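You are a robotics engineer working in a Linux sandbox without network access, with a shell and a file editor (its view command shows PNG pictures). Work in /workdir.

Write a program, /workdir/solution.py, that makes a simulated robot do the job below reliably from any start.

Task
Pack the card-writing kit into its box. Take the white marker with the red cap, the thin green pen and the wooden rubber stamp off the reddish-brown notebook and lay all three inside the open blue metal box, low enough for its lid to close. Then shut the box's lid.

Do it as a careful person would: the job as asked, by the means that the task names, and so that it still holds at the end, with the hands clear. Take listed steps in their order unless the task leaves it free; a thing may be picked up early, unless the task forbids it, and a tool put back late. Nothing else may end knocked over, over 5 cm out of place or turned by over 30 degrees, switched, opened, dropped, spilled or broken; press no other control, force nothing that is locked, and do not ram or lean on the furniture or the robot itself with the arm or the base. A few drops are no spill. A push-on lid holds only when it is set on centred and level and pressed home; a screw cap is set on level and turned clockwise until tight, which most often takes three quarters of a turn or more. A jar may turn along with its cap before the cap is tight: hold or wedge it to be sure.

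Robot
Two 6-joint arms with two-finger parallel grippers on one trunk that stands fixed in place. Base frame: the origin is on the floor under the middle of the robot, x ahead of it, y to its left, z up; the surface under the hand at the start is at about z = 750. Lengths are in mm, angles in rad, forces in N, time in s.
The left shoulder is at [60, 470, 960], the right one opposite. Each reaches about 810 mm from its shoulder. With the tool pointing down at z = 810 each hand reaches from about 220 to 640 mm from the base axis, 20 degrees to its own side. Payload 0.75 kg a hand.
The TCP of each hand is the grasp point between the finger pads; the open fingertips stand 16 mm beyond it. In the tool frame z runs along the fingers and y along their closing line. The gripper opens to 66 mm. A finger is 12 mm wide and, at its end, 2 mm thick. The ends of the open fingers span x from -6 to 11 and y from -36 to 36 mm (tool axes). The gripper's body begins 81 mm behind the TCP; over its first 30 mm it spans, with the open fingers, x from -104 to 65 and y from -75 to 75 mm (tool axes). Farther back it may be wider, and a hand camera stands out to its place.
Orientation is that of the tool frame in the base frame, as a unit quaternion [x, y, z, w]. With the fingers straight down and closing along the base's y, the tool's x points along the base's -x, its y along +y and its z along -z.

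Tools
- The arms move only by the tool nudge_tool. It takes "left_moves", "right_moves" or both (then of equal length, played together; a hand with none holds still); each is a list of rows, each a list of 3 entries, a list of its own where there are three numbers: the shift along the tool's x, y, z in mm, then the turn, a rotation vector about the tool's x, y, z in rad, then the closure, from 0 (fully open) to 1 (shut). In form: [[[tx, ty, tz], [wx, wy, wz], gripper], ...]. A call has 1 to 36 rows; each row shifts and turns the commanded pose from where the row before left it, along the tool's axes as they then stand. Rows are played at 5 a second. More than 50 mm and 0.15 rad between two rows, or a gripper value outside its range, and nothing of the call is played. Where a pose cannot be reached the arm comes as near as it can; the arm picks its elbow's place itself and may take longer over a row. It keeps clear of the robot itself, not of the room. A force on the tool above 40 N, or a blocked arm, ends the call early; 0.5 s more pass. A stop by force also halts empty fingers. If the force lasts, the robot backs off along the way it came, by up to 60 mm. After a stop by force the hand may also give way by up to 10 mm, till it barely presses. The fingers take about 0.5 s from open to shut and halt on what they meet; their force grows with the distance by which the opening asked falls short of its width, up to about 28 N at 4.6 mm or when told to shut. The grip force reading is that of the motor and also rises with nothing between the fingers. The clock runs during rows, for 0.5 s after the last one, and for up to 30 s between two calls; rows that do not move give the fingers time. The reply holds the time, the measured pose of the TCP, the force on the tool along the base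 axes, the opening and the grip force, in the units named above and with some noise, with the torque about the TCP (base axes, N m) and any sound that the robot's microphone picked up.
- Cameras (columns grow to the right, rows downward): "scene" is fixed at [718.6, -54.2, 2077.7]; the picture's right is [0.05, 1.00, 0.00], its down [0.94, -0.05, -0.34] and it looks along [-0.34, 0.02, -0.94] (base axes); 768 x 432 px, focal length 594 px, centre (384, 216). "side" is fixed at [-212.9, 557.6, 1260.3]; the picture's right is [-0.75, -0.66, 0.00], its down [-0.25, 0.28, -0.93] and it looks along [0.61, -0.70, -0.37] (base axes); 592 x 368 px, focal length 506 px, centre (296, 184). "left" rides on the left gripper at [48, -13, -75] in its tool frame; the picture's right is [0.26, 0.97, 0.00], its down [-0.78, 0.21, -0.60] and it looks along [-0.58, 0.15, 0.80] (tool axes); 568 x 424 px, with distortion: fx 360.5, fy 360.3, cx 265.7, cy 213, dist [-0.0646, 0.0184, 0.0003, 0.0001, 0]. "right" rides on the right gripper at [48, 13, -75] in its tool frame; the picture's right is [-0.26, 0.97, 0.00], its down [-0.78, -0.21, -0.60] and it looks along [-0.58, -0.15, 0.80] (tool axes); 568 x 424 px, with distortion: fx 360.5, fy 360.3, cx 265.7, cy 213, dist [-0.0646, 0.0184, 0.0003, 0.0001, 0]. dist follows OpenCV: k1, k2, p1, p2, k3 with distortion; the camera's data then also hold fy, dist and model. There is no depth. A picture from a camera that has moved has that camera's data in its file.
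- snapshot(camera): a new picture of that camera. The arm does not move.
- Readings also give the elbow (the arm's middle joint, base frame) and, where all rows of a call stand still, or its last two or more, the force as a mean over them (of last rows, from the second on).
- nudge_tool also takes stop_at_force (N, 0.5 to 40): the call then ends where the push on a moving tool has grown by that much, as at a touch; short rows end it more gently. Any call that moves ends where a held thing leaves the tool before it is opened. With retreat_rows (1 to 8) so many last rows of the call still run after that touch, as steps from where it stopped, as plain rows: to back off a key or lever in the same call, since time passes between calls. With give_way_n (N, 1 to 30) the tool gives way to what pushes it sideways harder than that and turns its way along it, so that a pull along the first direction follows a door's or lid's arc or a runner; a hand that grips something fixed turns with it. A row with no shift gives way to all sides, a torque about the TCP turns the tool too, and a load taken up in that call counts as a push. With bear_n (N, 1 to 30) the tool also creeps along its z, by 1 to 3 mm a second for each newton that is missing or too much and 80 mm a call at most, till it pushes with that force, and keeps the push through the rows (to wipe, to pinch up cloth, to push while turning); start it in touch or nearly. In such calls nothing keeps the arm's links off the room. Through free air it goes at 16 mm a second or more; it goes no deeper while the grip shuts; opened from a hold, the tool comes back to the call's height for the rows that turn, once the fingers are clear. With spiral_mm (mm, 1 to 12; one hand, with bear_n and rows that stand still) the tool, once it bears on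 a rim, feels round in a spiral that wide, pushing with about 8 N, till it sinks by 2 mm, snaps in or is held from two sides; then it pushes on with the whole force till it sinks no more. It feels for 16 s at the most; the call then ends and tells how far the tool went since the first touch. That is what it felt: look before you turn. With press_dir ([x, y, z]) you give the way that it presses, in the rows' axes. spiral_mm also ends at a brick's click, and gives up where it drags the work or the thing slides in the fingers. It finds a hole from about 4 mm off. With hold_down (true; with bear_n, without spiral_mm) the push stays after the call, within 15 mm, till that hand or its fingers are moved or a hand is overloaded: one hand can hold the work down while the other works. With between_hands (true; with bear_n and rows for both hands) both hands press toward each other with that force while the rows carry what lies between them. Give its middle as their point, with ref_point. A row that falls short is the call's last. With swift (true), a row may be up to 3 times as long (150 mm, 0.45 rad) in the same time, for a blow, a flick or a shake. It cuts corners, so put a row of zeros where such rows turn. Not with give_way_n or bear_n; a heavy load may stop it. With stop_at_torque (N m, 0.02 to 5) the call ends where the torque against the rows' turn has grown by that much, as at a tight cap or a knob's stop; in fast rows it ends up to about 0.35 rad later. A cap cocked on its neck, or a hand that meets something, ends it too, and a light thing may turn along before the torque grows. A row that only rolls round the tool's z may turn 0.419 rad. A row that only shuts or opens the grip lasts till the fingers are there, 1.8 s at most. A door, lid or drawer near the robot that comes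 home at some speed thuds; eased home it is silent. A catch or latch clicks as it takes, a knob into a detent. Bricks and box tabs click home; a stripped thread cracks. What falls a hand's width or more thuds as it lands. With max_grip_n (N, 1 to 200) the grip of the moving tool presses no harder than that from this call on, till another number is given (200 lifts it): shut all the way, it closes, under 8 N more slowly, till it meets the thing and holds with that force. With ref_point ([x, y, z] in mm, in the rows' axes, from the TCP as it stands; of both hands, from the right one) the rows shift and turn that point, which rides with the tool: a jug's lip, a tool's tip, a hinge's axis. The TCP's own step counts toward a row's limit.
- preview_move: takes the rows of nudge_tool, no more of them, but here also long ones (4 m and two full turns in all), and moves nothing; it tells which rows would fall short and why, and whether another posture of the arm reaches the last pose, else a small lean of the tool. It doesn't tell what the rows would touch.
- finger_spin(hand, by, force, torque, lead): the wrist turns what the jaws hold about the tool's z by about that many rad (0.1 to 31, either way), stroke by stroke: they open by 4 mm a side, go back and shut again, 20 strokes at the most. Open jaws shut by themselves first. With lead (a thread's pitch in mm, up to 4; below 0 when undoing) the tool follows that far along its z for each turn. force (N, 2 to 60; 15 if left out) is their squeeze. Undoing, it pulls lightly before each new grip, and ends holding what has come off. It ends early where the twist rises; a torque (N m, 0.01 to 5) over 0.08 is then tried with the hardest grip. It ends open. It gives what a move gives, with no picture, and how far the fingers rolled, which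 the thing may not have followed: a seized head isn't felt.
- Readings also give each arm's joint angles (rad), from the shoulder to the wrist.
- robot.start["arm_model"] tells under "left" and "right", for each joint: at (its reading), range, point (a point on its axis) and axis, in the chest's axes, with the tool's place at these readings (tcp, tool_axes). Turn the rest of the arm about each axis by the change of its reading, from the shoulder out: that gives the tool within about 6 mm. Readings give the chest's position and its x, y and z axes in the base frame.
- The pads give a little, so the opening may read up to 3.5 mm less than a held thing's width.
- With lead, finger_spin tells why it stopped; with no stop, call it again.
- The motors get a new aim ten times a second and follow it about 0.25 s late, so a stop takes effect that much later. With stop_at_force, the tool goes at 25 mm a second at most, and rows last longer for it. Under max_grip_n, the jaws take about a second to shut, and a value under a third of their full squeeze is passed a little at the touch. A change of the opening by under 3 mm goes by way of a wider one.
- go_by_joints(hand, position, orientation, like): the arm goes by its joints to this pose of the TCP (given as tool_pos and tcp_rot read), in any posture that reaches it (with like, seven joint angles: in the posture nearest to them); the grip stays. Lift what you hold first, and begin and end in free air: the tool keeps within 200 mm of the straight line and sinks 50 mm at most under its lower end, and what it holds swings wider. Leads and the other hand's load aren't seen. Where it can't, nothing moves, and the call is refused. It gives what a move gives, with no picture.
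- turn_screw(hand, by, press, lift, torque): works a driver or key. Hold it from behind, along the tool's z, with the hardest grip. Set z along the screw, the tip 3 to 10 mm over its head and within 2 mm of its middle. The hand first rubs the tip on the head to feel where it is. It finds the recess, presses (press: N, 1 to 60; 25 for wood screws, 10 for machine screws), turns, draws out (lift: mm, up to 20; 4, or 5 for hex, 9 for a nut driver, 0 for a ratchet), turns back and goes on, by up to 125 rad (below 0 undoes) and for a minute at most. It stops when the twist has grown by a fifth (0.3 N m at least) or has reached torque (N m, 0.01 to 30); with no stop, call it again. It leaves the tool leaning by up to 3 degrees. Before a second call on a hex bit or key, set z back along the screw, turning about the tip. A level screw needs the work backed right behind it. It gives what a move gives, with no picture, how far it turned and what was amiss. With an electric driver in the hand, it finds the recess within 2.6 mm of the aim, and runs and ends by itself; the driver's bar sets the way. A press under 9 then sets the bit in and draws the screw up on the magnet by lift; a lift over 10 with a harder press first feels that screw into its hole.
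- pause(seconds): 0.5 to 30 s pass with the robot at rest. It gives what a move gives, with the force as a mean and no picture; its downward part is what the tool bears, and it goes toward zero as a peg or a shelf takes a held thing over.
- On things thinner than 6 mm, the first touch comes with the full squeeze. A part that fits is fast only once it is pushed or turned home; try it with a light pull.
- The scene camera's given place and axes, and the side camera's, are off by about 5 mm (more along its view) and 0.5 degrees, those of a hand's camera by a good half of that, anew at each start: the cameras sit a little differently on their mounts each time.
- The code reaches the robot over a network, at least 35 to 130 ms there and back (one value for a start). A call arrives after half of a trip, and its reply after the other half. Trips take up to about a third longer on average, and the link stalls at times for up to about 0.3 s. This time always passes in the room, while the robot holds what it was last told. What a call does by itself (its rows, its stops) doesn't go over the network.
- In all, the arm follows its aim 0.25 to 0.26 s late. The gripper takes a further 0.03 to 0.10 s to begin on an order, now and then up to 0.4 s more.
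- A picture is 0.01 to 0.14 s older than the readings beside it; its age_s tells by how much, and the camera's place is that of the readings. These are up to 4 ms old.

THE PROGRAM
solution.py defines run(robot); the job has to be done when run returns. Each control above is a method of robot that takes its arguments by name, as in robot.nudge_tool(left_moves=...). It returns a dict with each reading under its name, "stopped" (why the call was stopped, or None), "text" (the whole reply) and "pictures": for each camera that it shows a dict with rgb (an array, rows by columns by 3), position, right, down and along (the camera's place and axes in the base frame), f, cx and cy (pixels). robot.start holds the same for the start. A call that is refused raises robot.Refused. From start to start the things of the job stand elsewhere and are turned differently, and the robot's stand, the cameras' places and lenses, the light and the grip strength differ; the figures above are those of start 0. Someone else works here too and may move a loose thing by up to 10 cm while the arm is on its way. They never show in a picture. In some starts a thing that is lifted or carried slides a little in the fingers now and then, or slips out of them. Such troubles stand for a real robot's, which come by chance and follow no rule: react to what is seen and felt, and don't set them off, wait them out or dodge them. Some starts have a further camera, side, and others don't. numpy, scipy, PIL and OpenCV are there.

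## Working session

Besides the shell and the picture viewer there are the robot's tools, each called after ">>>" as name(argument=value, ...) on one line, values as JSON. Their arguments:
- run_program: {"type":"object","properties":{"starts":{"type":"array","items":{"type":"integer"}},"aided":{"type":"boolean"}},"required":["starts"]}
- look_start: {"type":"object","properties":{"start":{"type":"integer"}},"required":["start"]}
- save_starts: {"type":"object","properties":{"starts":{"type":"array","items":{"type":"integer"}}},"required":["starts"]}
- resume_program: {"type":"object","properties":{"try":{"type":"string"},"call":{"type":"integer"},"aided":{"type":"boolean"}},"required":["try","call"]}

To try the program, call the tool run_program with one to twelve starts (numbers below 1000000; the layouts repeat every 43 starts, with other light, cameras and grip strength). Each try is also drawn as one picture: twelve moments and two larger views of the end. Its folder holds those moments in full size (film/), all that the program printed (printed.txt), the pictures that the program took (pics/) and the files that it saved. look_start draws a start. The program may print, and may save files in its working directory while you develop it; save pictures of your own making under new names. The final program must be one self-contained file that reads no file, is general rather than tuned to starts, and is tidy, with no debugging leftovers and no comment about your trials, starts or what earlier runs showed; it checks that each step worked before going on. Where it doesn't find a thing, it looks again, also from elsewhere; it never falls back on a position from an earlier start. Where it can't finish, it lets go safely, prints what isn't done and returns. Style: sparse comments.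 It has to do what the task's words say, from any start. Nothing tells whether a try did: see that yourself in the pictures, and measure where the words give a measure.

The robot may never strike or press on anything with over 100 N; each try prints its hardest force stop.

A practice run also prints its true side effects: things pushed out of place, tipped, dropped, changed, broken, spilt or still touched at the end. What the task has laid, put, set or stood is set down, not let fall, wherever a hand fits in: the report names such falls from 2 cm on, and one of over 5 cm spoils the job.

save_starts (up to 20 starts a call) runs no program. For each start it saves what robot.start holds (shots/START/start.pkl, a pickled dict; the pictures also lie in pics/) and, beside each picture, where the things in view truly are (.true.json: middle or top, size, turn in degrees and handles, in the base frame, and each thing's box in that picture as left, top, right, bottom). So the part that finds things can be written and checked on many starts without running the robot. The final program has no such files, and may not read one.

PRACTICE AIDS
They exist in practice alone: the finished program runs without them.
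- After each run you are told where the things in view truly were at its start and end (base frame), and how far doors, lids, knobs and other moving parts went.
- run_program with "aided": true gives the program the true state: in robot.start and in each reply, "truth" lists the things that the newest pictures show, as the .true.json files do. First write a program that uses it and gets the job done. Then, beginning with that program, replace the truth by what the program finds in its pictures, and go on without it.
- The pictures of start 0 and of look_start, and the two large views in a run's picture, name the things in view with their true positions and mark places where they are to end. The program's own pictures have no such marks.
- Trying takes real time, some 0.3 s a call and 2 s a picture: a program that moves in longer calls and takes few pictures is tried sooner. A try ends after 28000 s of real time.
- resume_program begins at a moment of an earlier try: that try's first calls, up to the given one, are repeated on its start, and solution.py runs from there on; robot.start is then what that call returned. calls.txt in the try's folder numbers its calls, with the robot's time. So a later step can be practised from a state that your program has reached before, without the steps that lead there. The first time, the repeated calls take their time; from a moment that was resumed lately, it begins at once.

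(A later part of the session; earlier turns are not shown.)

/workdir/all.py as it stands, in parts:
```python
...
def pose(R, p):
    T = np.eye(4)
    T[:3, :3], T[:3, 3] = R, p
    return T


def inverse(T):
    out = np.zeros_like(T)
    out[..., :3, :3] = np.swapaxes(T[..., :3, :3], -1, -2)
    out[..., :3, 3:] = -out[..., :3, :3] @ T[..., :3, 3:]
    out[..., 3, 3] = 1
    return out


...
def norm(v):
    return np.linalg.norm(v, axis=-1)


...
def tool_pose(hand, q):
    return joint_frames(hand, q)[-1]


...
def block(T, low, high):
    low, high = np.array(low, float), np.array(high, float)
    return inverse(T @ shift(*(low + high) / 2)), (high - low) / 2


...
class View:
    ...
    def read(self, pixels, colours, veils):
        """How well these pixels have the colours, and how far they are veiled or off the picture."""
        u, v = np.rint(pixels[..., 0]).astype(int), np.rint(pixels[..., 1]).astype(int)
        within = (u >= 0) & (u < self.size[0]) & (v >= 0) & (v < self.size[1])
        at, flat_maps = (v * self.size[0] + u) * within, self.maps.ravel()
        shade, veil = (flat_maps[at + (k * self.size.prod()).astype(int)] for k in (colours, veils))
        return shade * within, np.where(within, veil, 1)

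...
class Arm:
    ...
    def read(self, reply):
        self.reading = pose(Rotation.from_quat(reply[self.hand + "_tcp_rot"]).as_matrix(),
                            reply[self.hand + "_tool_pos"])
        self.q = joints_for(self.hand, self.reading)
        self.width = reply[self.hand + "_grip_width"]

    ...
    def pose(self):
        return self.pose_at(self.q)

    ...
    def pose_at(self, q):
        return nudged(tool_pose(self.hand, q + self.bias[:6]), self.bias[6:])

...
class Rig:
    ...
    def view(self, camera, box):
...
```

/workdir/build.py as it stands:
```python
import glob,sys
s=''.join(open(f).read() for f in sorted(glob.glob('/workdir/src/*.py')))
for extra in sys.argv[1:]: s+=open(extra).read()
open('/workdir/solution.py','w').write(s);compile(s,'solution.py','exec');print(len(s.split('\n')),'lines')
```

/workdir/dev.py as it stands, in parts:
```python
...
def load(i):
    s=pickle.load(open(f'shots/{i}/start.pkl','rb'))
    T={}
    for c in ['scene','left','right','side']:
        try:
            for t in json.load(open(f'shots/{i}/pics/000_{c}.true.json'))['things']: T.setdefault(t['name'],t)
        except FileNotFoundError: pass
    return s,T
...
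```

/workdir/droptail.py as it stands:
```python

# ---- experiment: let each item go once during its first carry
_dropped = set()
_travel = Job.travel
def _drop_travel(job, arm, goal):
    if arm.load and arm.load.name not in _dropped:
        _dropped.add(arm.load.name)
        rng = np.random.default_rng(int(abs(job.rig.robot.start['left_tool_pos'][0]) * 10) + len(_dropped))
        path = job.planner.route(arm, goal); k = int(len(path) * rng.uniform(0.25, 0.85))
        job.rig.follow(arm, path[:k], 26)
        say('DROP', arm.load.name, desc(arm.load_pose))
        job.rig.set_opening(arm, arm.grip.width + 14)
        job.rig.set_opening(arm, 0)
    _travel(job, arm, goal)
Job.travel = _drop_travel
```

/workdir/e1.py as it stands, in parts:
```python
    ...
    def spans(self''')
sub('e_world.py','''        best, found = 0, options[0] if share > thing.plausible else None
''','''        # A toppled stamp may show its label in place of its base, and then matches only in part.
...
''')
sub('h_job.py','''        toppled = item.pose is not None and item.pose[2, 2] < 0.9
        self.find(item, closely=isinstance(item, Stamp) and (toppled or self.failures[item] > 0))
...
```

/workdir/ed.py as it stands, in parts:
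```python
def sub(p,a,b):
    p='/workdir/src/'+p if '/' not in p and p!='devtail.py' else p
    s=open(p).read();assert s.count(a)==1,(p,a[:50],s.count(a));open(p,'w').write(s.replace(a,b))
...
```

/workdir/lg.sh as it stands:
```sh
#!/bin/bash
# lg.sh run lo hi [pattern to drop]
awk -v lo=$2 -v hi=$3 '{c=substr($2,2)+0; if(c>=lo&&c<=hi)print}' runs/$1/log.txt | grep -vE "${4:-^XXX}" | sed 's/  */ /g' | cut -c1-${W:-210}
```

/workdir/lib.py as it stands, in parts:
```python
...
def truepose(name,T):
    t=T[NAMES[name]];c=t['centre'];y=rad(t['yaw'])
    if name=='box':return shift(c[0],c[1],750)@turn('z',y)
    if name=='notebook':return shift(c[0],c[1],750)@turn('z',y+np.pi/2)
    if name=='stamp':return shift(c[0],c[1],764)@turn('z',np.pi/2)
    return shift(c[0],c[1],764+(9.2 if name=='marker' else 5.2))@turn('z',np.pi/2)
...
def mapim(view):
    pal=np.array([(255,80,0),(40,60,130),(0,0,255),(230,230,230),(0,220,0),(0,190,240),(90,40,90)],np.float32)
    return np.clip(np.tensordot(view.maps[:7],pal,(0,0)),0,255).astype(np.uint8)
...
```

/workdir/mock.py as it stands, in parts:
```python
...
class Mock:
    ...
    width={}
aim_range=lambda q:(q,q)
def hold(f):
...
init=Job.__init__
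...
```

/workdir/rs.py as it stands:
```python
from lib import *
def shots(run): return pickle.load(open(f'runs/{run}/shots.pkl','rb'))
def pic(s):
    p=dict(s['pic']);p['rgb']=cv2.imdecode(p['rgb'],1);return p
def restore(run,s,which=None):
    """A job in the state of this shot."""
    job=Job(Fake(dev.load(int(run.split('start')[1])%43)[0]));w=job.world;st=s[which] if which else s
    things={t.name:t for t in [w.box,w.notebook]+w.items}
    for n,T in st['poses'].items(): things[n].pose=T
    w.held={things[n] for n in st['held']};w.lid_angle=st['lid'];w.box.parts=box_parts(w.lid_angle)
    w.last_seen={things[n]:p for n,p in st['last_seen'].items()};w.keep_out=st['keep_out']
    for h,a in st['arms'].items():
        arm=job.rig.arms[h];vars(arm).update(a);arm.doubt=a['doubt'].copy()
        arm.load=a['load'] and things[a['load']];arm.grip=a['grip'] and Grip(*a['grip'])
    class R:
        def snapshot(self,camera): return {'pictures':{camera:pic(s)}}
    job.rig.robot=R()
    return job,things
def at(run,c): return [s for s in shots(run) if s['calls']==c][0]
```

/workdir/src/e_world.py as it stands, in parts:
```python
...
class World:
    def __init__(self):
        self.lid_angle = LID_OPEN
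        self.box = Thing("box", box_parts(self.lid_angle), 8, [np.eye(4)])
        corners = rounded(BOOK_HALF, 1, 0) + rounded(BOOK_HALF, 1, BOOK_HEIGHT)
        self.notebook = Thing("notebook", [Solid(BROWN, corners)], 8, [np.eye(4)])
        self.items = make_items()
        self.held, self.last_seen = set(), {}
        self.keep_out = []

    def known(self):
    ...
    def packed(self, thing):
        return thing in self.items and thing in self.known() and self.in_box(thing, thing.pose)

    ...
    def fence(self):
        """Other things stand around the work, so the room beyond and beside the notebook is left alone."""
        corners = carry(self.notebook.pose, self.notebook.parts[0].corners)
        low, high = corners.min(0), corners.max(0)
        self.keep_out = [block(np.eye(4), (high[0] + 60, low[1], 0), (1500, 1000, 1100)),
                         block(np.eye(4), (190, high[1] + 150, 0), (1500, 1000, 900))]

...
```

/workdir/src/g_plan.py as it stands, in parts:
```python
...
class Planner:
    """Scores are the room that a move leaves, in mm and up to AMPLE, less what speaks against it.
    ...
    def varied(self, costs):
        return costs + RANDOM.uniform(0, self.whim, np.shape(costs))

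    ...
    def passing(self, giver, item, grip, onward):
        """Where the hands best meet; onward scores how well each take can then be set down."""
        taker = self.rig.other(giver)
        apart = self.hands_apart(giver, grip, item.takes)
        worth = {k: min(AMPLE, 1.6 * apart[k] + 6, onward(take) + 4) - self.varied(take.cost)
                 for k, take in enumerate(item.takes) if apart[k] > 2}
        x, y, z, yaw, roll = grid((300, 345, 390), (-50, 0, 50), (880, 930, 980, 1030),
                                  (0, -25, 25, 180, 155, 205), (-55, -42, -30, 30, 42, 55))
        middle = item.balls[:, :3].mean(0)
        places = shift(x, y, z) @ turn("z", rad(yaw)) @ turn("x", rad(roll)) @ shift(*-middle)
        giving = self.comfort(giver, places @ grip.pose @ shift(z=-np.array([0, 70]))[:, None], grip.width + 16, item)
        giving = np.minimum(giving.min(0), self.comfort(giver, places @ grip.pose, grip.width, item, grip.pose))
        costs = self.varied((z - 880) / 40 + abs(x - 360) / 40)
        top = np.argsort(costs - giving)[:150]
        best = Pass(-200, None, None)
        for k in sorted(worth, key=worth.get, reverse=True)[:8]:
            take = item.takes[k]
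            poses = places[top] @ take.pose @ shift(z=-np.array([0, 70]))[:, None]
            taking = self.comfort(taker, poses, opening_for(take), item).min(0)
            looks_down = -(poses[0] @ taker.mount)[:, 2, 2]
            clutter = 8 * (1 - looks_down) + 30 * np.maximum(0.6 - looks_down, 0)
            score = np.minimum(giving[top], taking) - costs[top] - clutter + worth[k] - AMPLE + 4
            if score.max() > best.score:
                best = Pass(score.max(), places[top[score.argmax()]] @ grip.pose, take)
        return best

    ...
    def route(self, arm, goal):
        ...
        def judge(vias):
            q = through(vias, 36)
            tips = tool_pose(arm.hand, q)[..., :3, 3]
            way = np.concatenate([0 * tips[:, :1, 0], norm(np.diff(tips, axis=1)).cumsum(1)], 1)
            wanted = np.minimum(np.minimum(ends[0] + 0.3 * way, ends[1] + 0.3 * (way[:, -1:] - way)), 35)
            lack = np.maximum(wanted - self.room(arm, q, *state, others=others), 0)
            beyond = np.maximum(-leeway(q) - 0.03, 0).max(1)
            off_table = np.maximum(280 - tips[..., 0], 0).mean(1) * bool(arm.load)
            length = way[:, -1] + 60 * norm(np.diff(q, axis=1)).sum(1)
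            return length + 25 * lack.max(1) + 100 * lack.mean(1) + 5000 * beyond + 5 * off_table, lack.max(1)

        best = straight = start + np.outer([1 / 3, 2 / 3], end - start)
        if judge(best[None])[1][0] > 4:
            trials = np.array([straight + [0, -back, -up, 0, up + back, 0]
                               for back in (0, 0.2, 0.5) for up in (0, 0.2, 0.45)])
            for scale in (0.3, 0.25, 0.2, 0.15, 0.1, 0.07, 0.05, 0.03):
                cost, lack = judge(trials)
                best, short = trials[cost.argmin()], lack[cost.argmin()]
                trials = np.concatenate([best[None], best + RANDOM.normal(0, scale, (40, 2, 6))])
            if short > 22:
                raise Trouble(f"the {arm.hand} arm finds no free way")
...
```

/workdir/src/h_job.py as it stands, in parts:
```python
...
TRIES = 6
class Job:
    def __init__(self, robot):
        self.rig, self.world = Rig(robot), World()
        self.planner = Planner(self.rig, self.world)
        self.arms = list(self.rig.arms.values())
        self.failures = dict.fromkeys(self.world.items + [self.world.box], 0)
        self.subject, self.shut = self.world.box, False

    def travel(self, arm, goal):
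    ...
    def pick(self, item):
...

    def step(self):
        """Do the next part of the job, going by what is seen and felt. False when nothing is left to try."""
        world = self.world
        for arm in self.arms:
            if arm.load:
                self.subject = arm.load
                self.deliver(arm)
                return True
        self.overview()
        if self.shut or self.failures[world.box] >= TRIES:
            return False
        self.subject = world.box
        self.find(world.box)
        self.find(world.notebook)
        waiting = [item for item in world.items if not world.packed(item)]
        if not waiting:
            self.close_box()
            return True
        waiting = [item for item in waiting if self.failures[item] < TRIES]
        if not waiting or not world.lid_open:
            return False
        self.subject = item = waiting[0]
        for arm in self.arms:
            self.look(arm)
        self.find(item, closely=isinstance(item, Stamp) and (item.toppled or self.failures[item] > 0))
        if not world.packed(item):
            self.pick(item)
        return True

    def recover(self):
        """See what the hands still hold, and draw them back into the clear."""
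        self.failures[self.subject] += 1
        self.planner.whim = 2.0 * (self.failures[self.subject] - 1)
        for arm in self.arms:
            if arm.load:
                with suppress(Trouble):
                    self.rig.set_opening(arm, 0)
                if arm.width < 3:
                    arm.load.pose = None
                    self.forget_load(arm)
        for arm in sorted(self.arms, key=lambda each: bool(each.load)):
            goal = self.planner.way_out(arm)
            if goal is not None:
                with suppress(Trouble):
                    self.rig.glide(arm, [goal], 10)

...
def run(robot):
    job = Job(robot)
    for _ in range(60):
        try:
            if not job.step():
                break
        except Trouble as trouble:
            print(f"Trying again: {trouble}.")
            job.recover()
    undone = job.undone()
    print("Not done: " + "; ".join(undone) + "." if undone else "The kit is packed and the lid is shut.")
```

```bash
cd /workdir && python3 - <<'E'
from ed import *
sub('e_world.py',"        self.keep_out = []\n","        self.keep_out, self.brink = [], 0.0\n")
sub('e_world.py','''        """Other things stand around the work, so the room beyond and beside the notebook is left alone."""
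''','''        """Other things stand around the work, so the room beyond and beside the notebook is left alone.
        Nearer than the notebook, the table may end."""
''')
sub('e_world.py',"        self.keep_out = [block(np.eye(4), (high[0] + 60","        self.brink = low[0] + 10\n        self.keep_out = [block(np.eye(4), (high[0] + 60")
sub('g_plan.py',"costs = self.varied((z - 880) / 40 + abs(x - 360) / 40)","costs = self.varied((z - 880) / 40 + abs(x - 360) / 40 + np.maximum(self.world.brink - x, 0) / 5)")
sub('g_plan.py','''            tips = tool_pose(arm.hand, q)[..., :3, 3]
''','''            poses = arm.pose_at(q)
            tips = poses[..., :3, 3]
''')
sub('g_plan.py','''            off_table = np.maximum(280 - tips[..., 0], 0).mean(1) * bool(arm.load)
            length = way[:, -1] + 60 * norm(np.diff(q, axis=1)).sum(1)
            return length + 25 * lack.max(1) + 100 * lack.mean(1) + 5000 * beyond + 5 * off_table, lack.max(1)
''','''            cost = way[:, -1] + 60 * norm(np.diff(q, axis=1)).sum(1) + 5000 * beyond
            if arm.load:
                cost += 8 * np.maximum(self.world.brink - (poses @ inverse(arm.grip.pose))[..., 0, 3], 0).mean(1)
            return cost + 25 * lack.max(1) + 100 * lack.mean(1), lack.max(1)
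''')
sub('h_job.py',"        self.subject, self.shut = self.world.box, False\n","        self.subject, self.fallen, self.shut = self.world.box, set(), False\n")
sub('h_job.py','''    def step(self):''','''    def due(self, item):
        """What fell into the box is taken up once more and laid down properly."""
        return not self.world.packed(item) or (item in self.fallen and self.failures[item] < TRIES)

    def step(self):''')
sub('h_job.py',"waiting = [item for item in world.items if not world.packed(item)]","waiting = [item for item in world.items if self.due(item)]")
sub('h_job.py','''        if not world.packed(item):
            self.pick(item)
''','''        if self.due(item):
            self.fallen.discard(item)
            self.pick(item)
''')
sub('h_job.py','''                    arm.load.pose = None
''','''                    arm.load.pose = None
                    self.fallen.add(arm.load)
''')
E
cat > y2.py <<'E'
# how near the table's edge loads are carried
import sys
args=sys.argv[1:];sys.argv=sys.argv[:1]
exec(open('mock.py').read())
_route=Planner.route;out=[]
def route(p,arm,goal):
    q=_route(p,arm,goal)
    if arm.load:
        L=(arm.pose_at(q)@inverse(arm.grip.pose))[:,:3,3];e=p.world.notebook.pose[0,3]-75
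        out.append('%s %.0f/%.0f z%.0f'%(arm.load.name[0],L[:,0].min()-e,L[-1,0]-e,L[:,2].max()))
    return q
Planner.route=route
import io,contextlib
for i in map(int,args):
    s,T=dev.load(i)
    def ji(job,robot):
        init(job,robot);w=job.world
        for t in [w.box,w.notebook]+w.items:t.pose=truepose(t.name,T)
        w.fence()
    Job.__init__=ji;m=Mock(s);out.clear();b=io.StringIO()
    with contextlib.redirect_stdout(b): run(m)
    print(i,'nb%.0f'%T['notebook']['centre'][0],' | '.join(out),b.getvalue().replace('The kit is packed and the lid is shut.\n','ok'),flush=True)
E
(OMP_NUM_THREADS=1 timeout 550 python3 y2.py 0 1 2 3 4 5 6 7 8 9 > v/y2a.txt 2>&1 &) ; OMP_NUM_THREADS=1 timeout 550 python3 y2.py 10 11 12 13 14 15 16 17 18 19 > v/y2b.txt 2>&1; sleep 20; cat v/y2a.txt v/y2b.txt
```

```text
0 nb350 m 60/70 z1038 | m 55/119 z1008 | p 31/70 z1030 | p 70/184 z1012 | s -28/76 z986 | s 70/74 z945 ok
1 nb350 m 62/70 z880 | m 66/174 z902 | p 9/70 z923 | p 68/175 z897 | s -8/70 z918 | s 68/109 z907 ok
2 nb350 m 19/23 z965 | p 1/25 z940 | p 24/28 z897 | s -4/70 z918 | s 69/93 z908 Trying again: the right hand has met something.
ok
3 nb400 m 20/20 z881 | m 7/86 z903 | p 89/140 z897 | s -38/20 z868 | s 19/132 z907 Trying again: the right hand has met something.
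Trying again: the right hand has met something.
ok
4 nb400 m 65/65 z880 | m 63/151 z901 | p 60/65 z930 | p 63/126 z923 | s 12/65 z879 | s 59/73 z908 | s 73/73 z908 | s 74/74 z908 | s 73/73 z908 Trying again: the right hand has met something.
Trying again: the right hand has met something.
Trying again: the right hand has met something.
ok
5 nb350 m 70/70 z910 | m 19/41 z901 | p 85/109 z897 | s -20/18 z918 | s 17/50 z908 Trying again: the left hand has met something.
Trying again: the left hand has met something.
Trying again: the left hand has met something.
Trying again: the left hand has met something.
Trying again: the left hand has met something.
Trying again: the right hand has met something.
Trying again: the right hand has met something.
Trying again: the right hand has met something.
Trying again: the right hand has met something.
Trying again: the right hand has met something.
Trying again: the right hand has met something.
Not done: the lid is not shut.

6 nb350 m 25/25 z1052 | m 22/198 z906 | p 7/70 z1040 | p 67/133 z1008 | s -15/32 z904 | s 32/145 z908 ok
10 nb350 m -10/6 z951 | p 19/25 z889 | p 17/36 z897 | s -10/70 z918 | s 46/86 z931 ok
11 nb350 m 69/87 z901 | p 33/70 z908 | p 66/116 z897 | s 20/70 z875 | s 58/77 z908 ok
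12 nb350 m 17/25 z902 | m 9/49 z901 | p -18/25 z904 | p 26/48 z897 | s -8/70 z900 | s 66/113 z907 ok
13 nb350 m 70/70 z884 | m 57/137 z901 | p 92/172 z897 | s -26/70 z869 | s 62/62 z908 ok
14 nb350 m 70/70 z888 | m 20/23 z901 | p 70/70 z880 | p 64/92 z897 | s -22/70 z869 | s -3/-3 z908 Trying again: the left hand has met something.
Trying again: the left hand has met something.
ok
15 nb350 m 58/70 z1020 | m 71/193 z956 | p 33/70 z1035 | p 70/129 z1006 | s -2/76 z1016 | s 57/83 z947 ok
16 nb400 m 20/20 z908 | m 9/73 z901 | p 13/20 z914 | p -4/6 z897 | s -39/20 z869 | s 19/117 z907 ok
17 nb350 m 56/70 z1060 | m 57/88 z949 | p 41/81 z1034 | s 7/31 z1023 | s 30/106 z908 ok
18 nb400 m 20/20 z886 | m 11/83 z901 | p 12/20 z889 | p 12/21 z897 | s -39/20 z871 | s 17/73 z908 ok
19 nb350 m 70/70 z880 | m 66/114 z919 | p 84/115 z880 | p 71/71 z897 | s 18/70 z885 | s 45/45 z908 Trying again: the left hand has met something.
Trying again: the left hand has met something.
Trying again: the left hand has met something.
ok
```

```bash
cd /workdir && python3 - <<'E'
from ed import *
sub('g_plan.py',"        if judge(best[None])[1][0] > 4:","        if arm.load or judge(best[None])[1][0] > 4:")
s=open('mock.py').read().replace("aim_range=lambda q:(q,q)","import lib;lib.aim_range=lambda q:(q,q)");open('mock.py','w').write(s)
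E
(OMP_NUM_THREADS=1 timeout 560 python3 y2.py 0 1 2 3 4 5 > v/y2a.txt 2>&1 &) ; OMP_NUM_THREADS=1 timeout 560 python3 y2.py 10 13 14 16 18 19 > v/y2b.txt 2>&1; sleep 15; cat v/y2a.txt v/y2b.txt
```

```text
0 nb350 m 70/70 z1030 | m 72/151 z1029 | p 19/70 z1037 | p 71/152 z1029 | s -8/76 z1005 | s 76/86 z965 ok
1 nb350 m 70/70 z880 | m 71/174 z901 | p 26/70 z888 | p 71/175 z897 | s 11/70 z870 | s 71/148 z908 ok
2 nb350 m 14/23 z955 | p 20/25 z881 | p 13/20 z898 | s 15/70 z918 | s 64/93 z921 ok
3 nb400 m 20/20 z894 | m 21/86 z917 | p 85/131 z897 | s 10/65 z868 | s 65/103 z909 ok
4 nb400 m 65/65 z880 | m 66/152 z901 | p 65/65 z930 | p 66/98 z935 | s 18/65 z918 | s 66/135 z924 ok
5 nb350 m 70/70 z880 | m 46/46 z901 | p 70/70 z880 | p 63/63 z897 | s 2/25 z868 | s 26/112 z908 ok
8 nb400 m 20/20 z895 | m 2/64 z901 | p 12/20 z889 | p 15/44 z897 | s -17/65 z869 | s -2/1 z908 ok
10 nb350 m -11/12 z921 | p 67/70 z930 | p 36/36 z935 | s 16/70 z918 | s 16/45 z918 ok
13 nb350 m 70/70 z888 | m 70/137 z901 | p 87/171 z897 | s 12/70 z873 | s 62/62 z907 ok
14 nb350 m 70/70 z880 | m 53/53 z901 | p 70/70 z880 | p 48/73 z897 | s 15/70 z868 | s 71/121 z908 ok
16 nb400 m 20/20 z882 | m 3/41 z901 | p 3/3 z897 | s -15/20 z868 | s 20/113 z908 ok
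18 nb400 m 20/20 z880 | m 17/41 z903 | p 20/20 z881 | p 21/63 z897 | s -19/20 z869 | s -36/-36 z908 ok
19 nb350 m 99/115 z882 | m 92/114 z901 | p 67/70 z880 | p 59/62 z897 | s 14/70 z993 | s 70/77 z907 ok
```

```bash
cd /workdir && pgrep -fa "y2.py|mock.py"; diff -rq src src_v6; python3 build.py devtail.py droptail.py
```

```text
Files src/c_shapes.py and src_v6/c_shapes.py differ
Files src/d_vision.py and src_v6/d_vision.py differ
Files src/e_world.py and src_v6/e_world.py differ
Files src/g_plan.py and src_v6/g_plan.py differ
Files src/h_job.py and src_v6/h_job.py differ
1672 lines
```

>>> run_program(starts=[311,312,313,314,315,316,317,318], aided=true)

```text
start 311: the program ran to its end; ended at 550 s after 249 calls; force stops 0; side effects: stamp was dropped, not set down; rubber stamp was let fall 10 cm into its place; picture: runs/024_start311/film.png
truly, at the start (base frame, mm): marker pen middle [420.0, 140.0, 773.0], turned -90.0 degrees; cash box middle [314.0, -98.0, 776.0], turned -79.0 degrees; rubber stamp middle [290.0, 140.0, 803.0], turned -90.0 degrees; pen middle [360.0, 140.0, 769.0], turned -90.0 degrees; cash box lid middle [442.0, -74.0, 884.0], turned to 105.0 degrees (shut 0.0, open 105.0); notebook middle [350.0, 140.0, 757.0], turned -90.0 degrees; large brocade gift tub middle [280.0, -320.0, 767.0], turned -90.0 degrees; small brocade gift tub middle [400.0, -320.0, 768.0], turned -90.0 degrees; lemon tart box middle [603.0, 196.0, 887.0], turned 5.0 degrees; prayer mat case middle [605.0, 289.0, 954.0], turned 21.0 degrees; white flower sprig middle [663.0, 183.0, 899.0], turned -82.0 degrees; white flower sprig middle [650.0, 239.0, 892.0], turned -81.0 degrees; leaf sprig middle [661.0, 234.0, 918.0], turned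 -81.0 degrees; heat gun switch middle [572.0, -367.0, 804.0], slid to 0.0 (shut 0.0, open 21.0); leaf sprig middle [682.0, 174.0, 894.0], turned -81.0 degrees; white flower sprig middle [697.0, 180.0, 901.0], turned -81.0 degrees
truly, at the end (base frame, mm): marker pen middle [270.0, -79.0, 763.0], turned -79.0 degrees; cash box middle [314.0, -98.0, 776.0], turned -79.0 degrees; rubber stamp middle [375.0, 23.0, 821.0], turned -144.0 degrees; pen middle [320.0, -61.0, 760.0], turned 101.0 degrees; cash box lid middle [442.0, -74.0, 884.0], turned to 105.0 degrees (shut 0.0, open 105.0); large brocade gift tub middle [280.0, -320.0, 767.0], turned -90.0 degrees; small brocade gift tub middle [400.0, -320.0, 768.0], turned -90.0 degrees; notebook middle [350.0, 140.0, 757.0], turned -90.0 degrees; brown hamper middle [350.0, 520.0, 812.0], turned -90.0 degrees; prayer mat case middle [605.0, 289.0, 954.0], turned 21.0 degrees; lining cloth middle [340.0, -520.0, 756.0]; lemon tart box middle [603.0, 196.0, 887.0], turned 5.0 degrees; heat gun switch middle [572.0, -367.0, 804.0], slid to 0.0 (shut 0.0, open 21.0)
truly, parts that move: cash box lid turns from 0 (shut) to 105 (open) degrees: 105 at the start, 105 to 105 on the way, 105 at the end; heat gun switch slides from 0 (shut) to 21 (open) mm: 0 at the start, 0 to 0 on the way, 0 at the end; brown hamper lid turns from 0 (shut) to 110 (open) degrees: 110 at the start, 110 to 110 on the way, 110 at the end; packed hamper lid turns from 0 (shut) to 110 (open) degrees: 109.5 at the start, 109.5 to 109.5 on the way, 109.5 at the end
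Trying again: the marker slipped out.
Trying again: the pen slipped out.
Trying again: the pen is not where it was.
Trying again: the stamp slipped out.
Trying again: no hand gets the stamp into the box.
Trying again: no hand gets the stamp into the box.
Trying again: no hand gets the stamp into the box.
Trying again: no hand gets the stamp into the box.
Trying again: the stamp is not where it was.
Not done: the stamp is not in the box; the lid is not shut.
sim 550 s, real 1127 s, cpu 208 s, 249 calls

start 312: the program ran to its end; ended at 510 s after 250 calls; force stops 0; side effects: none; picture: runs/024_start312/film.png
truly, at the start (base frame, mm): marker pen middle [420.0, 190.0, 773.0], turned -90.0 degrees; cash box middle [350.0, -40.0, 776.0], turned 101.0 degrees; rubber stamp middle [290.0, 190.0, 803.0], turned -90.0 degrees; pen middle [360.0, 190.0, 769.0], turned -90.0 degrees; cash box lid middle [222.0, -64.0, 884.0], turned to 105.0 degrees (shut 0.0, open 105.0); large brocade gift tub middle [280.0, -270.0, 767.0], turned -90.0 degrees; prayer mat case middle [605.0, 339.0, 954.0], turned 21.0 degrees; notebook middle [350.0, 190.0, 757.0], turned -90.0 degrees; small brocade gift tub middle [400.0, -270.0, 768.0], turned -90.0 degrees; lemon tart box middle [603.0, 246.0, 887.0], turned 5.0 degrees; white flower sprig middle [663.0, 233.0, 899.0], turned -82.0 degrees; white flower sprig middle [650.0, 289.0, 892.0], turned -81.0 degrees; leaf sprig middle [661.0, 284.0, 918.0], turned -81.0 degrees; leaf sprig middle [682.0, 224.0, 894.0], turned -81.0 degrees; white flower sprig middle [697.0, 230.0, 901.0], turned -81.0 degrees
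truly, at the end (base frame, mm): marker pen middle [332.0, -5.0, 762.0], turned -73.0 degrees; cash box middle [350.0, -40.0, 776.0], turned 101.0 degrees; rubber stamp middle [394.0, -55.0, 770.0], turned -168.0 degrees; pen middle [330.0, -45.0, 759.0], turned -74.0 degrees; cash box lid middle [352.0, -40.0, 826.0], turned to -0.0 degrees (shut 0.0, open 105.0); large brocade gift tub middle [280.0, -270.0, 767.0], turned -90.0 degrees; small brocade gift tub middle [400.0, -270.0, 768.0], turned -90.0 degrees; notebook middle [350.0, 190.0, 757.0], turned -90.0 degrees; lining cloth middle [340.0, -470.0, 756.0]; prayer mat case middle [605.0, 339.0, 954.0], turned 21.0 degrees; brown hamper middle [350.0, 570.0, 812.0], turned -90.0 degrees; lemon tart box middle [603.0, 246.0, 887.0], turned 5.0 degrees; brown hamper lid middle [350.0, 704.0, 971.0], turned to 110.0 degrees (shut 0.0, open 110.0); heat gun switch middle [572.0, -317.0, 804.0], slid to 0.0 (shut 0.0, open 21.0)
truly, parts that move: cash box lid turns from 0 (shut) to 105 (open) degrees: 105 at the start, -0 to 105 on the way, -0 at the end; brown hamper lid turns from 0 (shut) to 110 (open) degrees: 110 at the start, 110 to 110 on the way, 110 at the end; heat gun switch slides from 0 (shut) to 21 (open) mm: 0 at the start, 0 to 0 on the way, 0 at the end
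Trying again: the marker slipped out.
Trying again: the left arm stopped: stopped in row 9 (left hand): the held thing left the tool; the commanded pose is now the measured one.
Trying again: the pen slipped out.
Trying again: the stamp slipped out.
The kit is packed and the lid is shut.
sim 505 s, real 986 s, cpu 146 s, 250 calls

start 313: the program ran to its end; ended at 541 s after 247 calls; force stops 0; side effects: none; picture: runs/024_start313/film.png
truly, at the start (base frame, mm): marker pen middle [420.0, 140.0, 773.0], turned -90.0 degrees; cash box middle [344.0, -95.0, 776.0], turned -66.0 degrees; rubber stamp middle [290.0, 140.0, 803.0], turned -90.0 degrees; pen middle [360.0, 140.0, 769.0], turned -90.0 degrees; cash box lid middle [463.0, -43.0, 884.0], turned to 105.0 degrees (shut 0.0, open 105.0); notebook middle [350.0, 140.0, 757.0], turned -90.0 degrees; prayer mat case middle [605.0, 289.0, 954.0], turned 21.0 degrees; lemon tart box middle [603.0, 196.0, 887.0], turned 5.0 degrees; large brocade gift tub middle [280.0, -320.0, 767.0], turned -90.0 degrees; white flower sprig middle [663.0, 183.0, 899.0], turned -82.0 degrees; white flower sprig middle [650.0, 238.0, 892.0], turned -81.0 degrees; small brocade gift tub middle [400.0, -320.0, 768.0], turned -90.0 degrees; leaf sprig middle [661.0, 234.0, 918.0], turned -81.0 degrees; leaf sprig middle [682.0, 174.0, 894.0], turned -81.0 degrees
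truly, at the end (base frame, mm): marker pen middle [305.0, -114.0, 764.0], turned -68.0 degrees; cash box middle [344.0, -95.0, 776.0], turned -66.0 degrees; rubber stamp middle [384.0, -104.0, 770.0], turned -156.0 degrees; pen middle [342.0, -101.0, 760.0], turned -84.0 degrees; cash box lid middle [342.0, -96.0, 826.0], turned to -0.0 degrees (shut 0.0, open 105.0); large brocade gift tub middle [280.0, -320.0, 767.0], turned -90.0 degrees; small brocade gift tub middle [400.0, -320.0, 768.0], turned -90.0 degrees; notebook middle [350.0, 140.0, 757.0], turned -90.0 degrees; brown hamper middle [350.0, 520.0, 812.0], turned -90.0 degrees; lining cloth middle [340.0, -520.0, 756.0]; prayer mat case middle [605.0, 289.0, 954.0], turned 21.0 degrees; lemon tart box middle [603.0, 196.0, 887.0], turned 5.0 degrees; heat gun switch middle [572.0, -367.0, 804.0], slid to 0.0 (shut 0.0, open 21.0)
truly, parts that move: cash box lid turns from 0 (shut) to 105 (open) degrees: 105 at the start, -0 to 105 on the way, -0 at the end; heat gun switch slides from 0 (shut) to 21 (open) mm: 0 at the start, 0 to 0 on the way, 0 at the end; brown hamper lid turns from 0 (shut) to 110 (open) degrees: 110 at the start, 110 to 110 on the way, 110 at the end
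Trying again: the marker slipped out.
Trying again: the pen slipped out.
Trying again: the stamp slipped out.
Trying again: the box has moved.
Trying again: the box has moved.
Trying again: the box has moved.
The kit is packed and the lid is shut.
sim 536 s, real 1116 s, cpu 164 s, 247 calls

start 314: the program ran to its end; ended at 492 s after 241 calls; force stops 0; side effects: none; picture: runs/024_start314/film.png
truly, at the start (base frame, mm): marker pen middle [420.0, 90.0, 773.0], turned -90.0 degrees; cash box middle [414.0, -173.0, 776.0], turned -177.0 degrees; rubber stamp middle [290.0, 90.0, 803.0], turned -90.0 degrees; pen middle [360.0, 90.0, 769.0], turned -90.0 degrees; cash box lid middle [421.0, -303.0, 884.0], turned to 105.0 degrees (shut 0.0, open 105.0); notebook middle [350.0, 90.0, 757.0], turned -90.0 degrees; small brocade gift tub middle [400.0, -370.0, 768.0], turned -90.0 degrees; large brocade gift tub middle [280.0, -370.0, 767.0], turned -90.0 degrees; prayer mat case middle [605.0, 239.0, 954.0], turned 21.0 degrees; lemon tart box middle [603.0, 146.0, 887.0], turned 5.0 degrees; heat gun switch middle [572.0, -417.0, 804.0], slid to 0.0 (shut 0.0, open 21.0); white flower sprig middle [663.0, 133.0, 899.0], turned -82.0 degrees; white flower sprig middle [650.0, 189.0, 892.0], turned -81.0 degrees; heat gun middle [643.0, -392.0, 782.0], turned 10.0 degrees; leaf sprig middle [661.0, 184.0, 918.0], turned -81.0 degrees; leaf sprig middle [682.0, 124.0, 894.0], turned -81.0 degrees
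truly, at the end (base frame, mm): marker pen middle [438.0, -144.0, 762.0], turned -177.0 degrees; cash box middle [413.0, -174.0, 776.0], turned -176.0 degrees; rubber stamp middle [458.0, -198.0, 770.0], turned -86.0 degrees; pen middle [379.0, -175.0, 760.0], turned 3.0 degrees; cash box lid middle [413.0, -172.0, 826.0], turned to -0.0 degrees (shut 0.0, open 105.0); large brocade gift tub middle [280.0, -370.0, 767.0], turned -90.0 degrees; small brocade gift tub middle [400.0, -370.0, 768.0], turned -90.0 degrees; brown hamper lid middle [350.0, 604.0, 971.0], turned to 110.0 degrees (shut 0.0, open 110.0); brown hamper middle [350.0, 470.0, 812.0], turned -90.0 degrees; notebook middle [350.0, 90.0, 757.0], turned -90.0 degrees; prayer mat case middle [605.0, 239.0, 954.0], turned 21.0 degrees; lining cloth middle [340.0, -570.0, 756.0]; heat gun switch middle [572.0, -417.0, 804.0], slid to 0.0 (shut 0.0, open 21.0)
truly, parts that move: cash box lid turns from 0 (shut) to 105 (open) degrees: 105 at the start, -0 to 105 on the way, -0 at the end; heat gun switch slides from 0 (shut) to 21 (open) mm: 0 at the start, 0 to 0 on the way, 0 at the end; brown hamper lid turns from 0 (shut) to 110 (open) degrees: 110 at the start, 110 to 110 on the way, 110 at the end
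Trying again: the marker slipped out.
Trying again: the pen slipped out.
Trying again: the stamp slipped out.
The kit is packed and the lid is shut.
sim 488 s, real 1061 s, cpu 162 s, 241 calls

start 315: the program ran to its end; ended at 618 s after 260 calls; force stops 0; side effects: stamp was dropped, not set down; rubber stamp was let fall 11 cm into its place; picture: runs/024_start315/film.png
truly, at the start (base frame, mm): marker pen middle [420.0, 140.0, 773.0], turned -90.0 degrees; cash box middle [341.0, -123.0, 776.0], turned -158.0 degrees; rubber stamp middle [290.0, 140.0, 803.0], turned -90.0 degrees; pen middle [360.0, 140.0, 769.0], turned -90.0 degrees; cash box lid middle [390.0, -243.0, 884.0], turned to 105.0 degrees (shut 0.0, open 105.0); notebook middle [350.0, 140.0, 757.0], turned -90.0 degrees; large brocade gift tub middle [280.0, -320.0, 767.0], turned -90.0 degrees; prayer mat case middle [605.0, 289.0, 954.0], turned 21.0 degrees; lemon tart box middle [603.0, 196.0, 887.0], turned 5.0 degrees; small brocade gift tub middle [400.0, -320.0, 768.0], turned -90.0 degrees; white flower sprig middle [663.0, 183.0, 899.0], turned -82.0 degrees; white flower sprig middle [650.0, 239.0, 892.0], turned -81.0 degrees; leaf sprig middle [661.0, 234.0, 918.0], turned -81.0 degrees; leaf sprig middle [682.0, 174.0, 894.0], turned -81.0 degrees
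truly, at the end (base frame, mm): marker pen middle [364.0, -101.0, 762.0], turned -158.0 degrees; cash box middle [341.0, -131.0, 776.0], turned -158.0 degrees; rubber stamp middle [414.0, 34.0, 766.0], turned -89.0 degrees; pen middle [292.0, -109.0, 759.0], turned -158.0 degrees; cash box lid middle [390.0, -252.0, 884.0], turned to 105.0 degrees (shut 0.0, open 105.0); large brocade gift tub middle [280.0, -320.0, 767.0], turned -90.0 degrees; small brocade gift tub middle [400.0, -320.0, 768.0], turned -90.0 degrees; notebook middle [350.0, 140.0, 757.0], turned -90.0 degrees; brown hamper middle [350.0, 520.0, 812.0], turned -90.0 degrees; prayer mat case middle [605.0, 289.0, 954.0], turned 21.0 degrees; brown hamper lid middle [350.0, 654.0, 971.0], turned to 110.0 degrees (shut 0.0, open 110.0); lining cloth middle [340.0, -520.0, 756.0]; lemon tart box middle [603.0, 196.0, 887.0], turned 5.0 degrees; heat gun switch middle [572.0, -367.0, 804.0], slid to 0.0 (shut 0.0, open 21.0); white flower sprig middle [650.0, 239.0, 892.0], turned -81.0 degrees
truly, parts that move: cash box lid turns from 0 (shut) to 105 (open) degrees: 105 at the start, 105 to 105 on the way, 105 at the end; brown hamper lid turns from 0 (shut) to 110 (open) degrees: 110 at the start, 110 to 110 on the way, 110 at the end; heat gun switch slides from 0 (shut) to 21 (open) mm: 0 at the start, 0 to 0 on the way, 0 at the end
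Trying again: the marker slipped out.
Trying again: the right hand has met something.
Trying again: the box has moved.
Trying again: the pen slipped out.
Trying again: the stamp slipped out.
Trying again: the left hand missed the stamp.
Trying again: the stamp is not where it was.
Trying again: the left hand missed the stamp.
Trying again: the left hand missed the stamp.
Trying again: the stamp is not where it was.
Not done: the stamp is not in the box; the lid is not shut.
sim 618 s, real 1191 s, cpu 211 s, 260 calls

start 316: the program ran to its end; ended at 790 s after 306 calls; force stops 0; side effects: pen on the floor; stamp is still touched; stamp was dropped, not set down; pen was dropped, not set down; marker was dropped, not set down; rubber stamp was let fall 13 cm into its place; picture: runs/024_start316/film.png
truly, at the start (base frame, mm): marker pen middle [420.0, 140.0, 773.0], turned -90.0 degrees; cash box middle [436.0, -73.0, 776.0], turned 0.0 degrees; rubber stamp middle [290.0, 140.0, 803.0], turned -90.0 degrees; pen middle [360.0, 140.0, 769.0], turned -90.0 degrees; cash box lid middle [436.0, 57.0, 884.0], turned to 105.0 degrees (shut 0.0, open 105.0); notebook middle [350.0, 140.0, 757.0], turned -90.0 degrees; large brocade gift tub middle [280.0, -320.0, 767.0], turned -90.0 degrees; lemon tart box middle [603.0, 196.0, 887.0], turned 5.0 degrees; prayer mat case middle [605.0, 289.0, 954.0], turned 21.0 degrees; small brocade gift tub middle [400.0, -320.0, 768.0], turned -90.0 degrees; white flower sprig middle [663.0, 183.0, 899.0], turned -82.0 degrees; white flower sprig middle [650.0, 239.0, 892.0], turned -81.0 degrees; leaf sprig middle [661.0, 234.0, 918.0], turned -81.0 degrees; leaf sprig middle [682.0, 174.0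, 894.0], turned -81.0 degrees
truly, at the end (base frame, mm): marker pen middle [471.0, -115.0, 762.0], turned 179.0 degrees; cash box middle [436.0, -73.0, 776.0], turned 0.0 degrees; rubber stamp middle [189.0, -40.0, 747.0], turned -180.0 degrees; pen middle [-2.0, -359.0, 5.0], turned -163.0 degrees; cash box lid middle [436.0, 57.0, 884.0], turned to 105.0 degrees (shut 0.0, open 105.0); large brocade gift tub middle [280.0, -320.0, 767.0], turned -90.0 degrees; small brocade gift tub middle [400.0, -320.0, 768.0], turned -90.0 degrees; brown hamper middle [350.0, 520.0, 812.0], turned -90.0 degrees; notebook middle [350.0, 140.0, 757.0], turned -90.0 degrees; brown hamper lid middle [350.0, 654.0, 971.0], turned to 110.0 degrees (shut 0.0, open 110.0); lining cloth middle [340.0, -520.0, 756.0]; prayer mat case middle [605.0, 289.0, 954.0], turned 21.0 degrees
truly, parts that move: cash box lid turns from 0 (shut) to 105 (open) degrees: 105 at the start, 105 to 105 on the way, 105 at the end; brown hamper lid turns from 0 (shut) to 110 (open) degrees: 110 at the start, 110 to 110 on the way, 110 at the end; heat gun switch slides from 0 (shut) to 21 (open) mm: 0 at the start, 0 to 0 on the way, 0 at the end
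Trying again: the marker slipped out.
Trying again: the pen slipped out.
Trying again: the pen is not to be seen.
Trying again: the pen is not to be seen.
Trying again: the pen is not to be seen.
Trying again: the pen is not to be seen.
Trying again: the pen is not to be seen.
Trying again: the stamp slipped out.
Trying again: the stamp is not where it was.
Trying again: the stamp is not where it was.
Trying again: the stamp is not where it was.
Trying again: the stamp is not where it was.
Trying again: the stamp is not where it was.
Not done: the pen is not in the box; the stamp is not in the box; the lid is not shut.
sim 790 s, real 1628 s, cpu 302 s, 306 calls

start 317: the program ran to its end; ended at 392 s after 189 calls; force stops 0; side effects: pen was dropped, not set down; pen was let fall 10 cm into its place; picture: runs/024_start317/film.png
truly, at the start (base frame, mm): marker pen middle [470.0, 140.0, 773.0], turned -90.0 degrees; cash box middle [362.0, -95.0, 776.0], turned 174.0 degrees; rubber stamp middle [340.0, 140.0, 803.0], turned -90.0 degrees; pen middle [410.0, 140.0, 769.0], turned -90.0 degrees; cash box lid middle [348.0, -224.0, 884.0], turned to 105.0 degrees (shut 0.0, open 105.0); notebook middle [400.0, 140.0, 757.0], turned -90.0 degrees; large brocade gift tub middle [330.0, -320.0, 767.0], turned -90.0 degrees; small brocade gift tub middle [450.0, -320.0, 768.0], turned -90.0 degrees; lemon tart box middle [653.0, 196.0, 887.0], turned 5.0 degrees; prayer mat case middle [655.0, 289.0, 954.0], turned 21.0 degrees
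truly, at the end (base frame, mm): marker pen middle [366.0, -64.0, 764.0], turned 173.0 degrees; cash box middle [362.0, -95.0, 776.0], turned 174.0 degrees; rubber stamp middle [331.0, -128.0, 770.0], turned -98.0 degrees; pen middle [365.0, 50.0, 755.0], turned -177.0 degrees; cash box lid middle [348.0, -224.0, 884.0], turned to 105.0 degrees (shut 0.0, open 105.0); large brocade gift tub middle [330.0, -320.0, 767.0], turned -90.0 degrees; small brocade gift tub middle [450.0, -320.0, 768.0], turned -90.0 degrees; brown hamper middle [400.0, 520.0, 812.0], turned -90.0 degrees; notebook middle [400.0, 140.0, 757.0], turned -90.0 degrees; lining cloth middle [390.0, -520.0, 756.0]
truly, parts that move: cash box lid turns from 0 (shut) to 105 (open) degrees: 105 at the start, 105 to 105 on the way, 105 at the end; packed hamper lid turns from 0 (shut) to 110 (open) degrees: 109.5 at the start, 109.5 to 109.5 on the way, 109.5 at the end; heat gun switch slides from 0 (shut) to 21 (open) mm: 0 at the start, 0 to 0 on the way, 0 at the end
Trying again: the marker slipped out.
Trying again: the pen slipped out.
Trying again: no hand gets the pen into the box.
Trying again: no hand gets the pen into the box.
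Trying again: no hand gets the pen into the box.
Trying again: no hand gets the pen into the box.
Trying again: no hand gets the pen into the box.
Trying again: the stamp slipped out.
Not done: the pen is not in the box; the lid is not shut.
sim 392 s, real 811 s, cpu 136 s, 189 calls

start 318: the program ran to its end; ended at 174 s after 69 calls; force stops 0; side effects: none; picture: runs/024_start318/film.png
truly, at the start (base frame, mm): marker pen middle [420.0, 140.0, 773.0], turned -90.0 degrees; cash box middle [368.0, -78.0, 776.0], turned -15.0 degrees; rubber stamp middle [290.0, 140.0, 803.0], turned -90.0 degrees; pen middle [360.0, 140.0, 769.0], turned -90.0 degrees; cash box lid middle [402.0, 47.0, 884.0], turned to 105.0 degrees (shut 0.0, open 105.0); prayer mat case middle [605.0, 289.0, 954.0], turned 21.0 degrees; notebook middle [350.0, 140.0, 757.0], turned -90.0 degrees; lemon tart box middle [603.0, 196.0, 887.0], turned 5.0 degrees; white flower sprig middle [663.0, 183.0, 899.0], turned -82.0 degrees; white flower sprig middle [650.0, 239.0, 892.0], turned -81.0 degrees; large brocade gift tub middle [280.0, -320.0, 767.0], turned -90.0 degrees; leaf sprig middle [661.0, 234.0, 918.0], turned -81.0 degrees; small brocade gift tub middle [400.0, -320.0, 768.0], turned -90.0 degrees; leaf sprig middle [682.0, 174.0, 894.0], turned -81.0 degrees; white flower sprig middle [697.0, 180.0, 901.0], turned -81.0 degrees; packed hamper lid middle [668.0, 340.0, 976.0], turned to 109.5 degrees (shut 0.0, open 110.0)
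truly, at the end (base frame, mm): marker pen middle [420.0, 140.0, 773.0], turned -90.0 degrees; cash box middle [368.0, -78.0, 776.0], turned -15.0 degrees; rubber stamp middle [290.0, 140.0, 803.0], turned -90.0 degrees; pen middle [360.0, 140.0, 769.0], turned -90.0 degrees; cash box lid middle [402.0, 47.0, 884.0], turned to 105.0 degrees (shut 0.0, open 105.0); large brocade gift tub middle [280.0, -320.0, 767.0], turned -90.0 degrees; small brocade gift tub middle [400.0, -320.0, 768.0], turned -90.0 degrees; brown hamper middle [350.0, 520.0, 812.0], turned -90.0 degrees; notebook middle [350.0, 140.0, 757.0], turned -90.0 degrees; brown hamper lid middle [350.0, 654.0, 971.0], turned to 110.0 degrees (shut 0.0, open 110.0); prayer mat case middle [605.0, 289.0, 954.0], turned 21.0 degrees; lining cloth middle [340.0, -520.0, 756.0]; lemon tart box middle [603.0, 196.0, 887.0], turned 5.0 degrees; heat gun switch middle [572.0, -367.0, 804.0], slid to 0.0 (shut 0.0, open 21.0)
truly, parts that move: cash box lid turns from 0 (shut) to 105 (open) degrees: 105 at the start, 105 to 105 on the way, 105 at the end; packed hamper lid turns from 0 (shut) to 110 (open) degrees: 109.5 at the start, 109.5 to 109.5 on the way, 109.5 at the end; brown hamper lid turns from 0 (shut) to 110 (open) degrees: 110 at the start, 110 to 110 on the way, 110 at the end; heat gun switch slides from 0 (shut) to 21 (open) mm: 0 at the start, 0 to 0 on the way, 0 at the end
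Trying again: the notebook is not to be seen.
Trying again: the notebook is not to be seen.
Trying again: the notebook is not to be seen.
Trying again: the notebook is not to be seen.
Trying again: the notebook is not to be seen.
Trying again: the notebook is not to be seen.
Not done: the marker is not in the box; the pen is not in the box; the stamp is not in the box; the lid is not shut.
sim 174 s, real 293 s, cpu 60 s, 69 calls
```

```bash
cd /workdir && W=220 ./lg.sh 024_start318 0 16 | cut -c1-220; python3 - <<'E'
from rs import *
run='024_start318';S=shots(run);ims=[]
s=S[0];job,th=restore(run,s);v=job.rig.view('scene',job.world.box)
a=np.hstack([v.rgb[...,::-1].astype(np.uint8),mapim(v)])
s=[x for x in S if x['kind']=='look'][0];job,th=restore(run,s);v=job.rig.view(s['camera'],job.world.box)
b=np.hstack([v.rgb[...,::-1].astype(np.uint8),mapim(v)]);b=np.pad(b,((0,0),(0,a.shape[1]-b.shape[1]),(0,0)))
cv2.imwrite('v/a.png',np.vstack([a,b]))
E
```

```text
 0.0 c0 mounts [-1.8 -3.9 -3.3] [-0.9 -4. -3.8]
 4.1 c1 follow l (215 300 1068) tilt0 yaw-55 miss [-0.3 -0.4 -2. 0.2 0.4 -0.1] w 66.0 F [5.6, -9.5, 6.6]
 7.1 c2 follow r (216 -301 1068) tilt0 yaw55 miss [ 0.8 -0.8 -2.3 -0.1 0.1 -0.2] w 66.1 F [6.8, 9.1, 7.9]
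 7.1 c3 survey lid 105 b (389 7 750) tilt0 yaw-15 0.69/1.00 | p (355 142 755) tilt0 yaw-89 0.81/0.82 | s (350 187 785) tilt72 yaw-78 0.60/1.00
 7.1 c3 truth b (368 -78 776) -15.0 | l (402 47 884) None | n (350 140 757) -90.0 | m (420 140 773) -90.0 | p (360 140 769) -90.0 | s (290 140 803) -90.0
 7.1 c4 survey lid 105 b (366 -79 750) tilt0 yaw165 0.97/0.99 | p (355 142 755) tilt0 yaw-89 0.82/0.82 | s (350 191 785) tilt72 yaw-79 0.64/1.00
 7.1 c4 truth b (368 -78 776) -15.0 | l (402 47 884) None | n (350 140 757) -90.0 | m (420 140 773) -90.0 | p (360 140 769) -90.0 | s (290 140 803) -90.0
 21.1 c5 follow l (322 -0 1005) tilt1 yaw-0 miss [ 1.8 -0.2 5.1 0.2 -0.6 -0.2] w 66.0 F [-13.1, 25.7, -9.0]
 21.1 c6 look left True (320 -10 1005) tilt4 yaw1 innov [-2.1 -9.4 -0.1 0.3 -3.2 1.2] dq [-1. -0. -0. 3. -1.1 -1.5] c [-4.3 -6.4 -0.9 -0. -0.1 0.2] b 0.98/0.54 p 0.00/0.00 s 0.00/0.00
 21.1 c6 notebook None
 25.3 c7 follow l (212 302 1065) tilt1 yaw-55 miss [-2.7 1.5 -4.7 -0.6 0.6 -0. ] w 66.0 F [7.4, -9.3, 7.2]
 28.3 c8 follow r (369 -74 1003) tilt0 yaw70 miss [-3.2 1.1 2.9 -0.1 0.1 0.4] w 66.1 F [-15.5, -20.4, -8.3]
 28.3 c9 look right True (370 -72 1004) tilt1 yaw71 innov [ 0.2 2.5 1.1 0.8 -0.4 0.6] dq [ 0.1 -0.2 -0. 0.1 -0.7 -0.5] c [-0.4 0.2 -0.2 0.1 -0. 0.1] b 0.88/0.48 p 0.00/0.00 s 0.00/0.00
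 28.3 c9 notebook None
 32.0 c10 follow r (214 -302 1067) tilt0 yaw54 miss [-0.6 -2. -2.8 -0.3 0.2 -0.7] w 66.1 F [8.5, 9.3, 7.8]
 35.0 c11 follow l (374 77 1051) tilt0 yaw-70 miss [ 1.6 2.3 1. 0.2 -0.2 0.4] w 66.0 F [-12.0, 13.4, -8.0]
 35.0 c12 look left True (374 77 1050) tilt1 yaw-70 innov [-0.1 -0.7 -0.6 0.3 -0. 0. ] dq [-1.1 -0.1 0.1 3.1 -1. -1.5] c [-4.1 -7.3 -1.6 0.2 -0.1 0.2] b 1.00/0.71 p -0.05/0.04 s 0.00/0.00
 35.0 c12 notebook None
 35.0 c12 TROUBLE the notebook is not to be seen
 39.3 c13 follow l (216 297 1066) tilt0 yaw-55 miss [ 1.1 -2.8 -3.7 -0. 0.2 -0. ] w 66.0 F [7.3, -8.4, 6.9]
 39.3 c14 survey lid 105 b (366 -79 750) tilt0 yaw165 0.97/0.99 | p (355 142 755) tilt0 yaw-89 0.82/0.82 | s (350 192 785) tilt72 yaw-79 0.60/1.00
 39.3 c14 truth b (368 -78 776) -15.0 | l (402 47 884) None | n (350 140 757) -90.0 | m (420 140 773) -90.0 | p (360 140 769) -90.0 | s (290 140 803) -90.0
 39.3 c15 survey lid 105 b (366 -79 750) tilt0 yaw165 0.97/0.99 | p (355 142 755) tilt0 yaw-89 0.83/0.82 | s (349 191 785) tilt72 yaw-80 0.59/1.00
 39.3 c15 truth b (368 -78 776) -15.0 | l (402 47 884) None | n (350 140 757) -90.0 | m (420 140 773) -90.0 | p (360 140 769) -90.0 | s (290 140 803) -90.0
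 47.3 c16 follow l (321 2 1006) tilt1 yaw-0 miss [ 0.9 1.6 6.3 0.3 -0.5 -0.1] w 66.0 F [-13.9, 25.5, -9.2]
```

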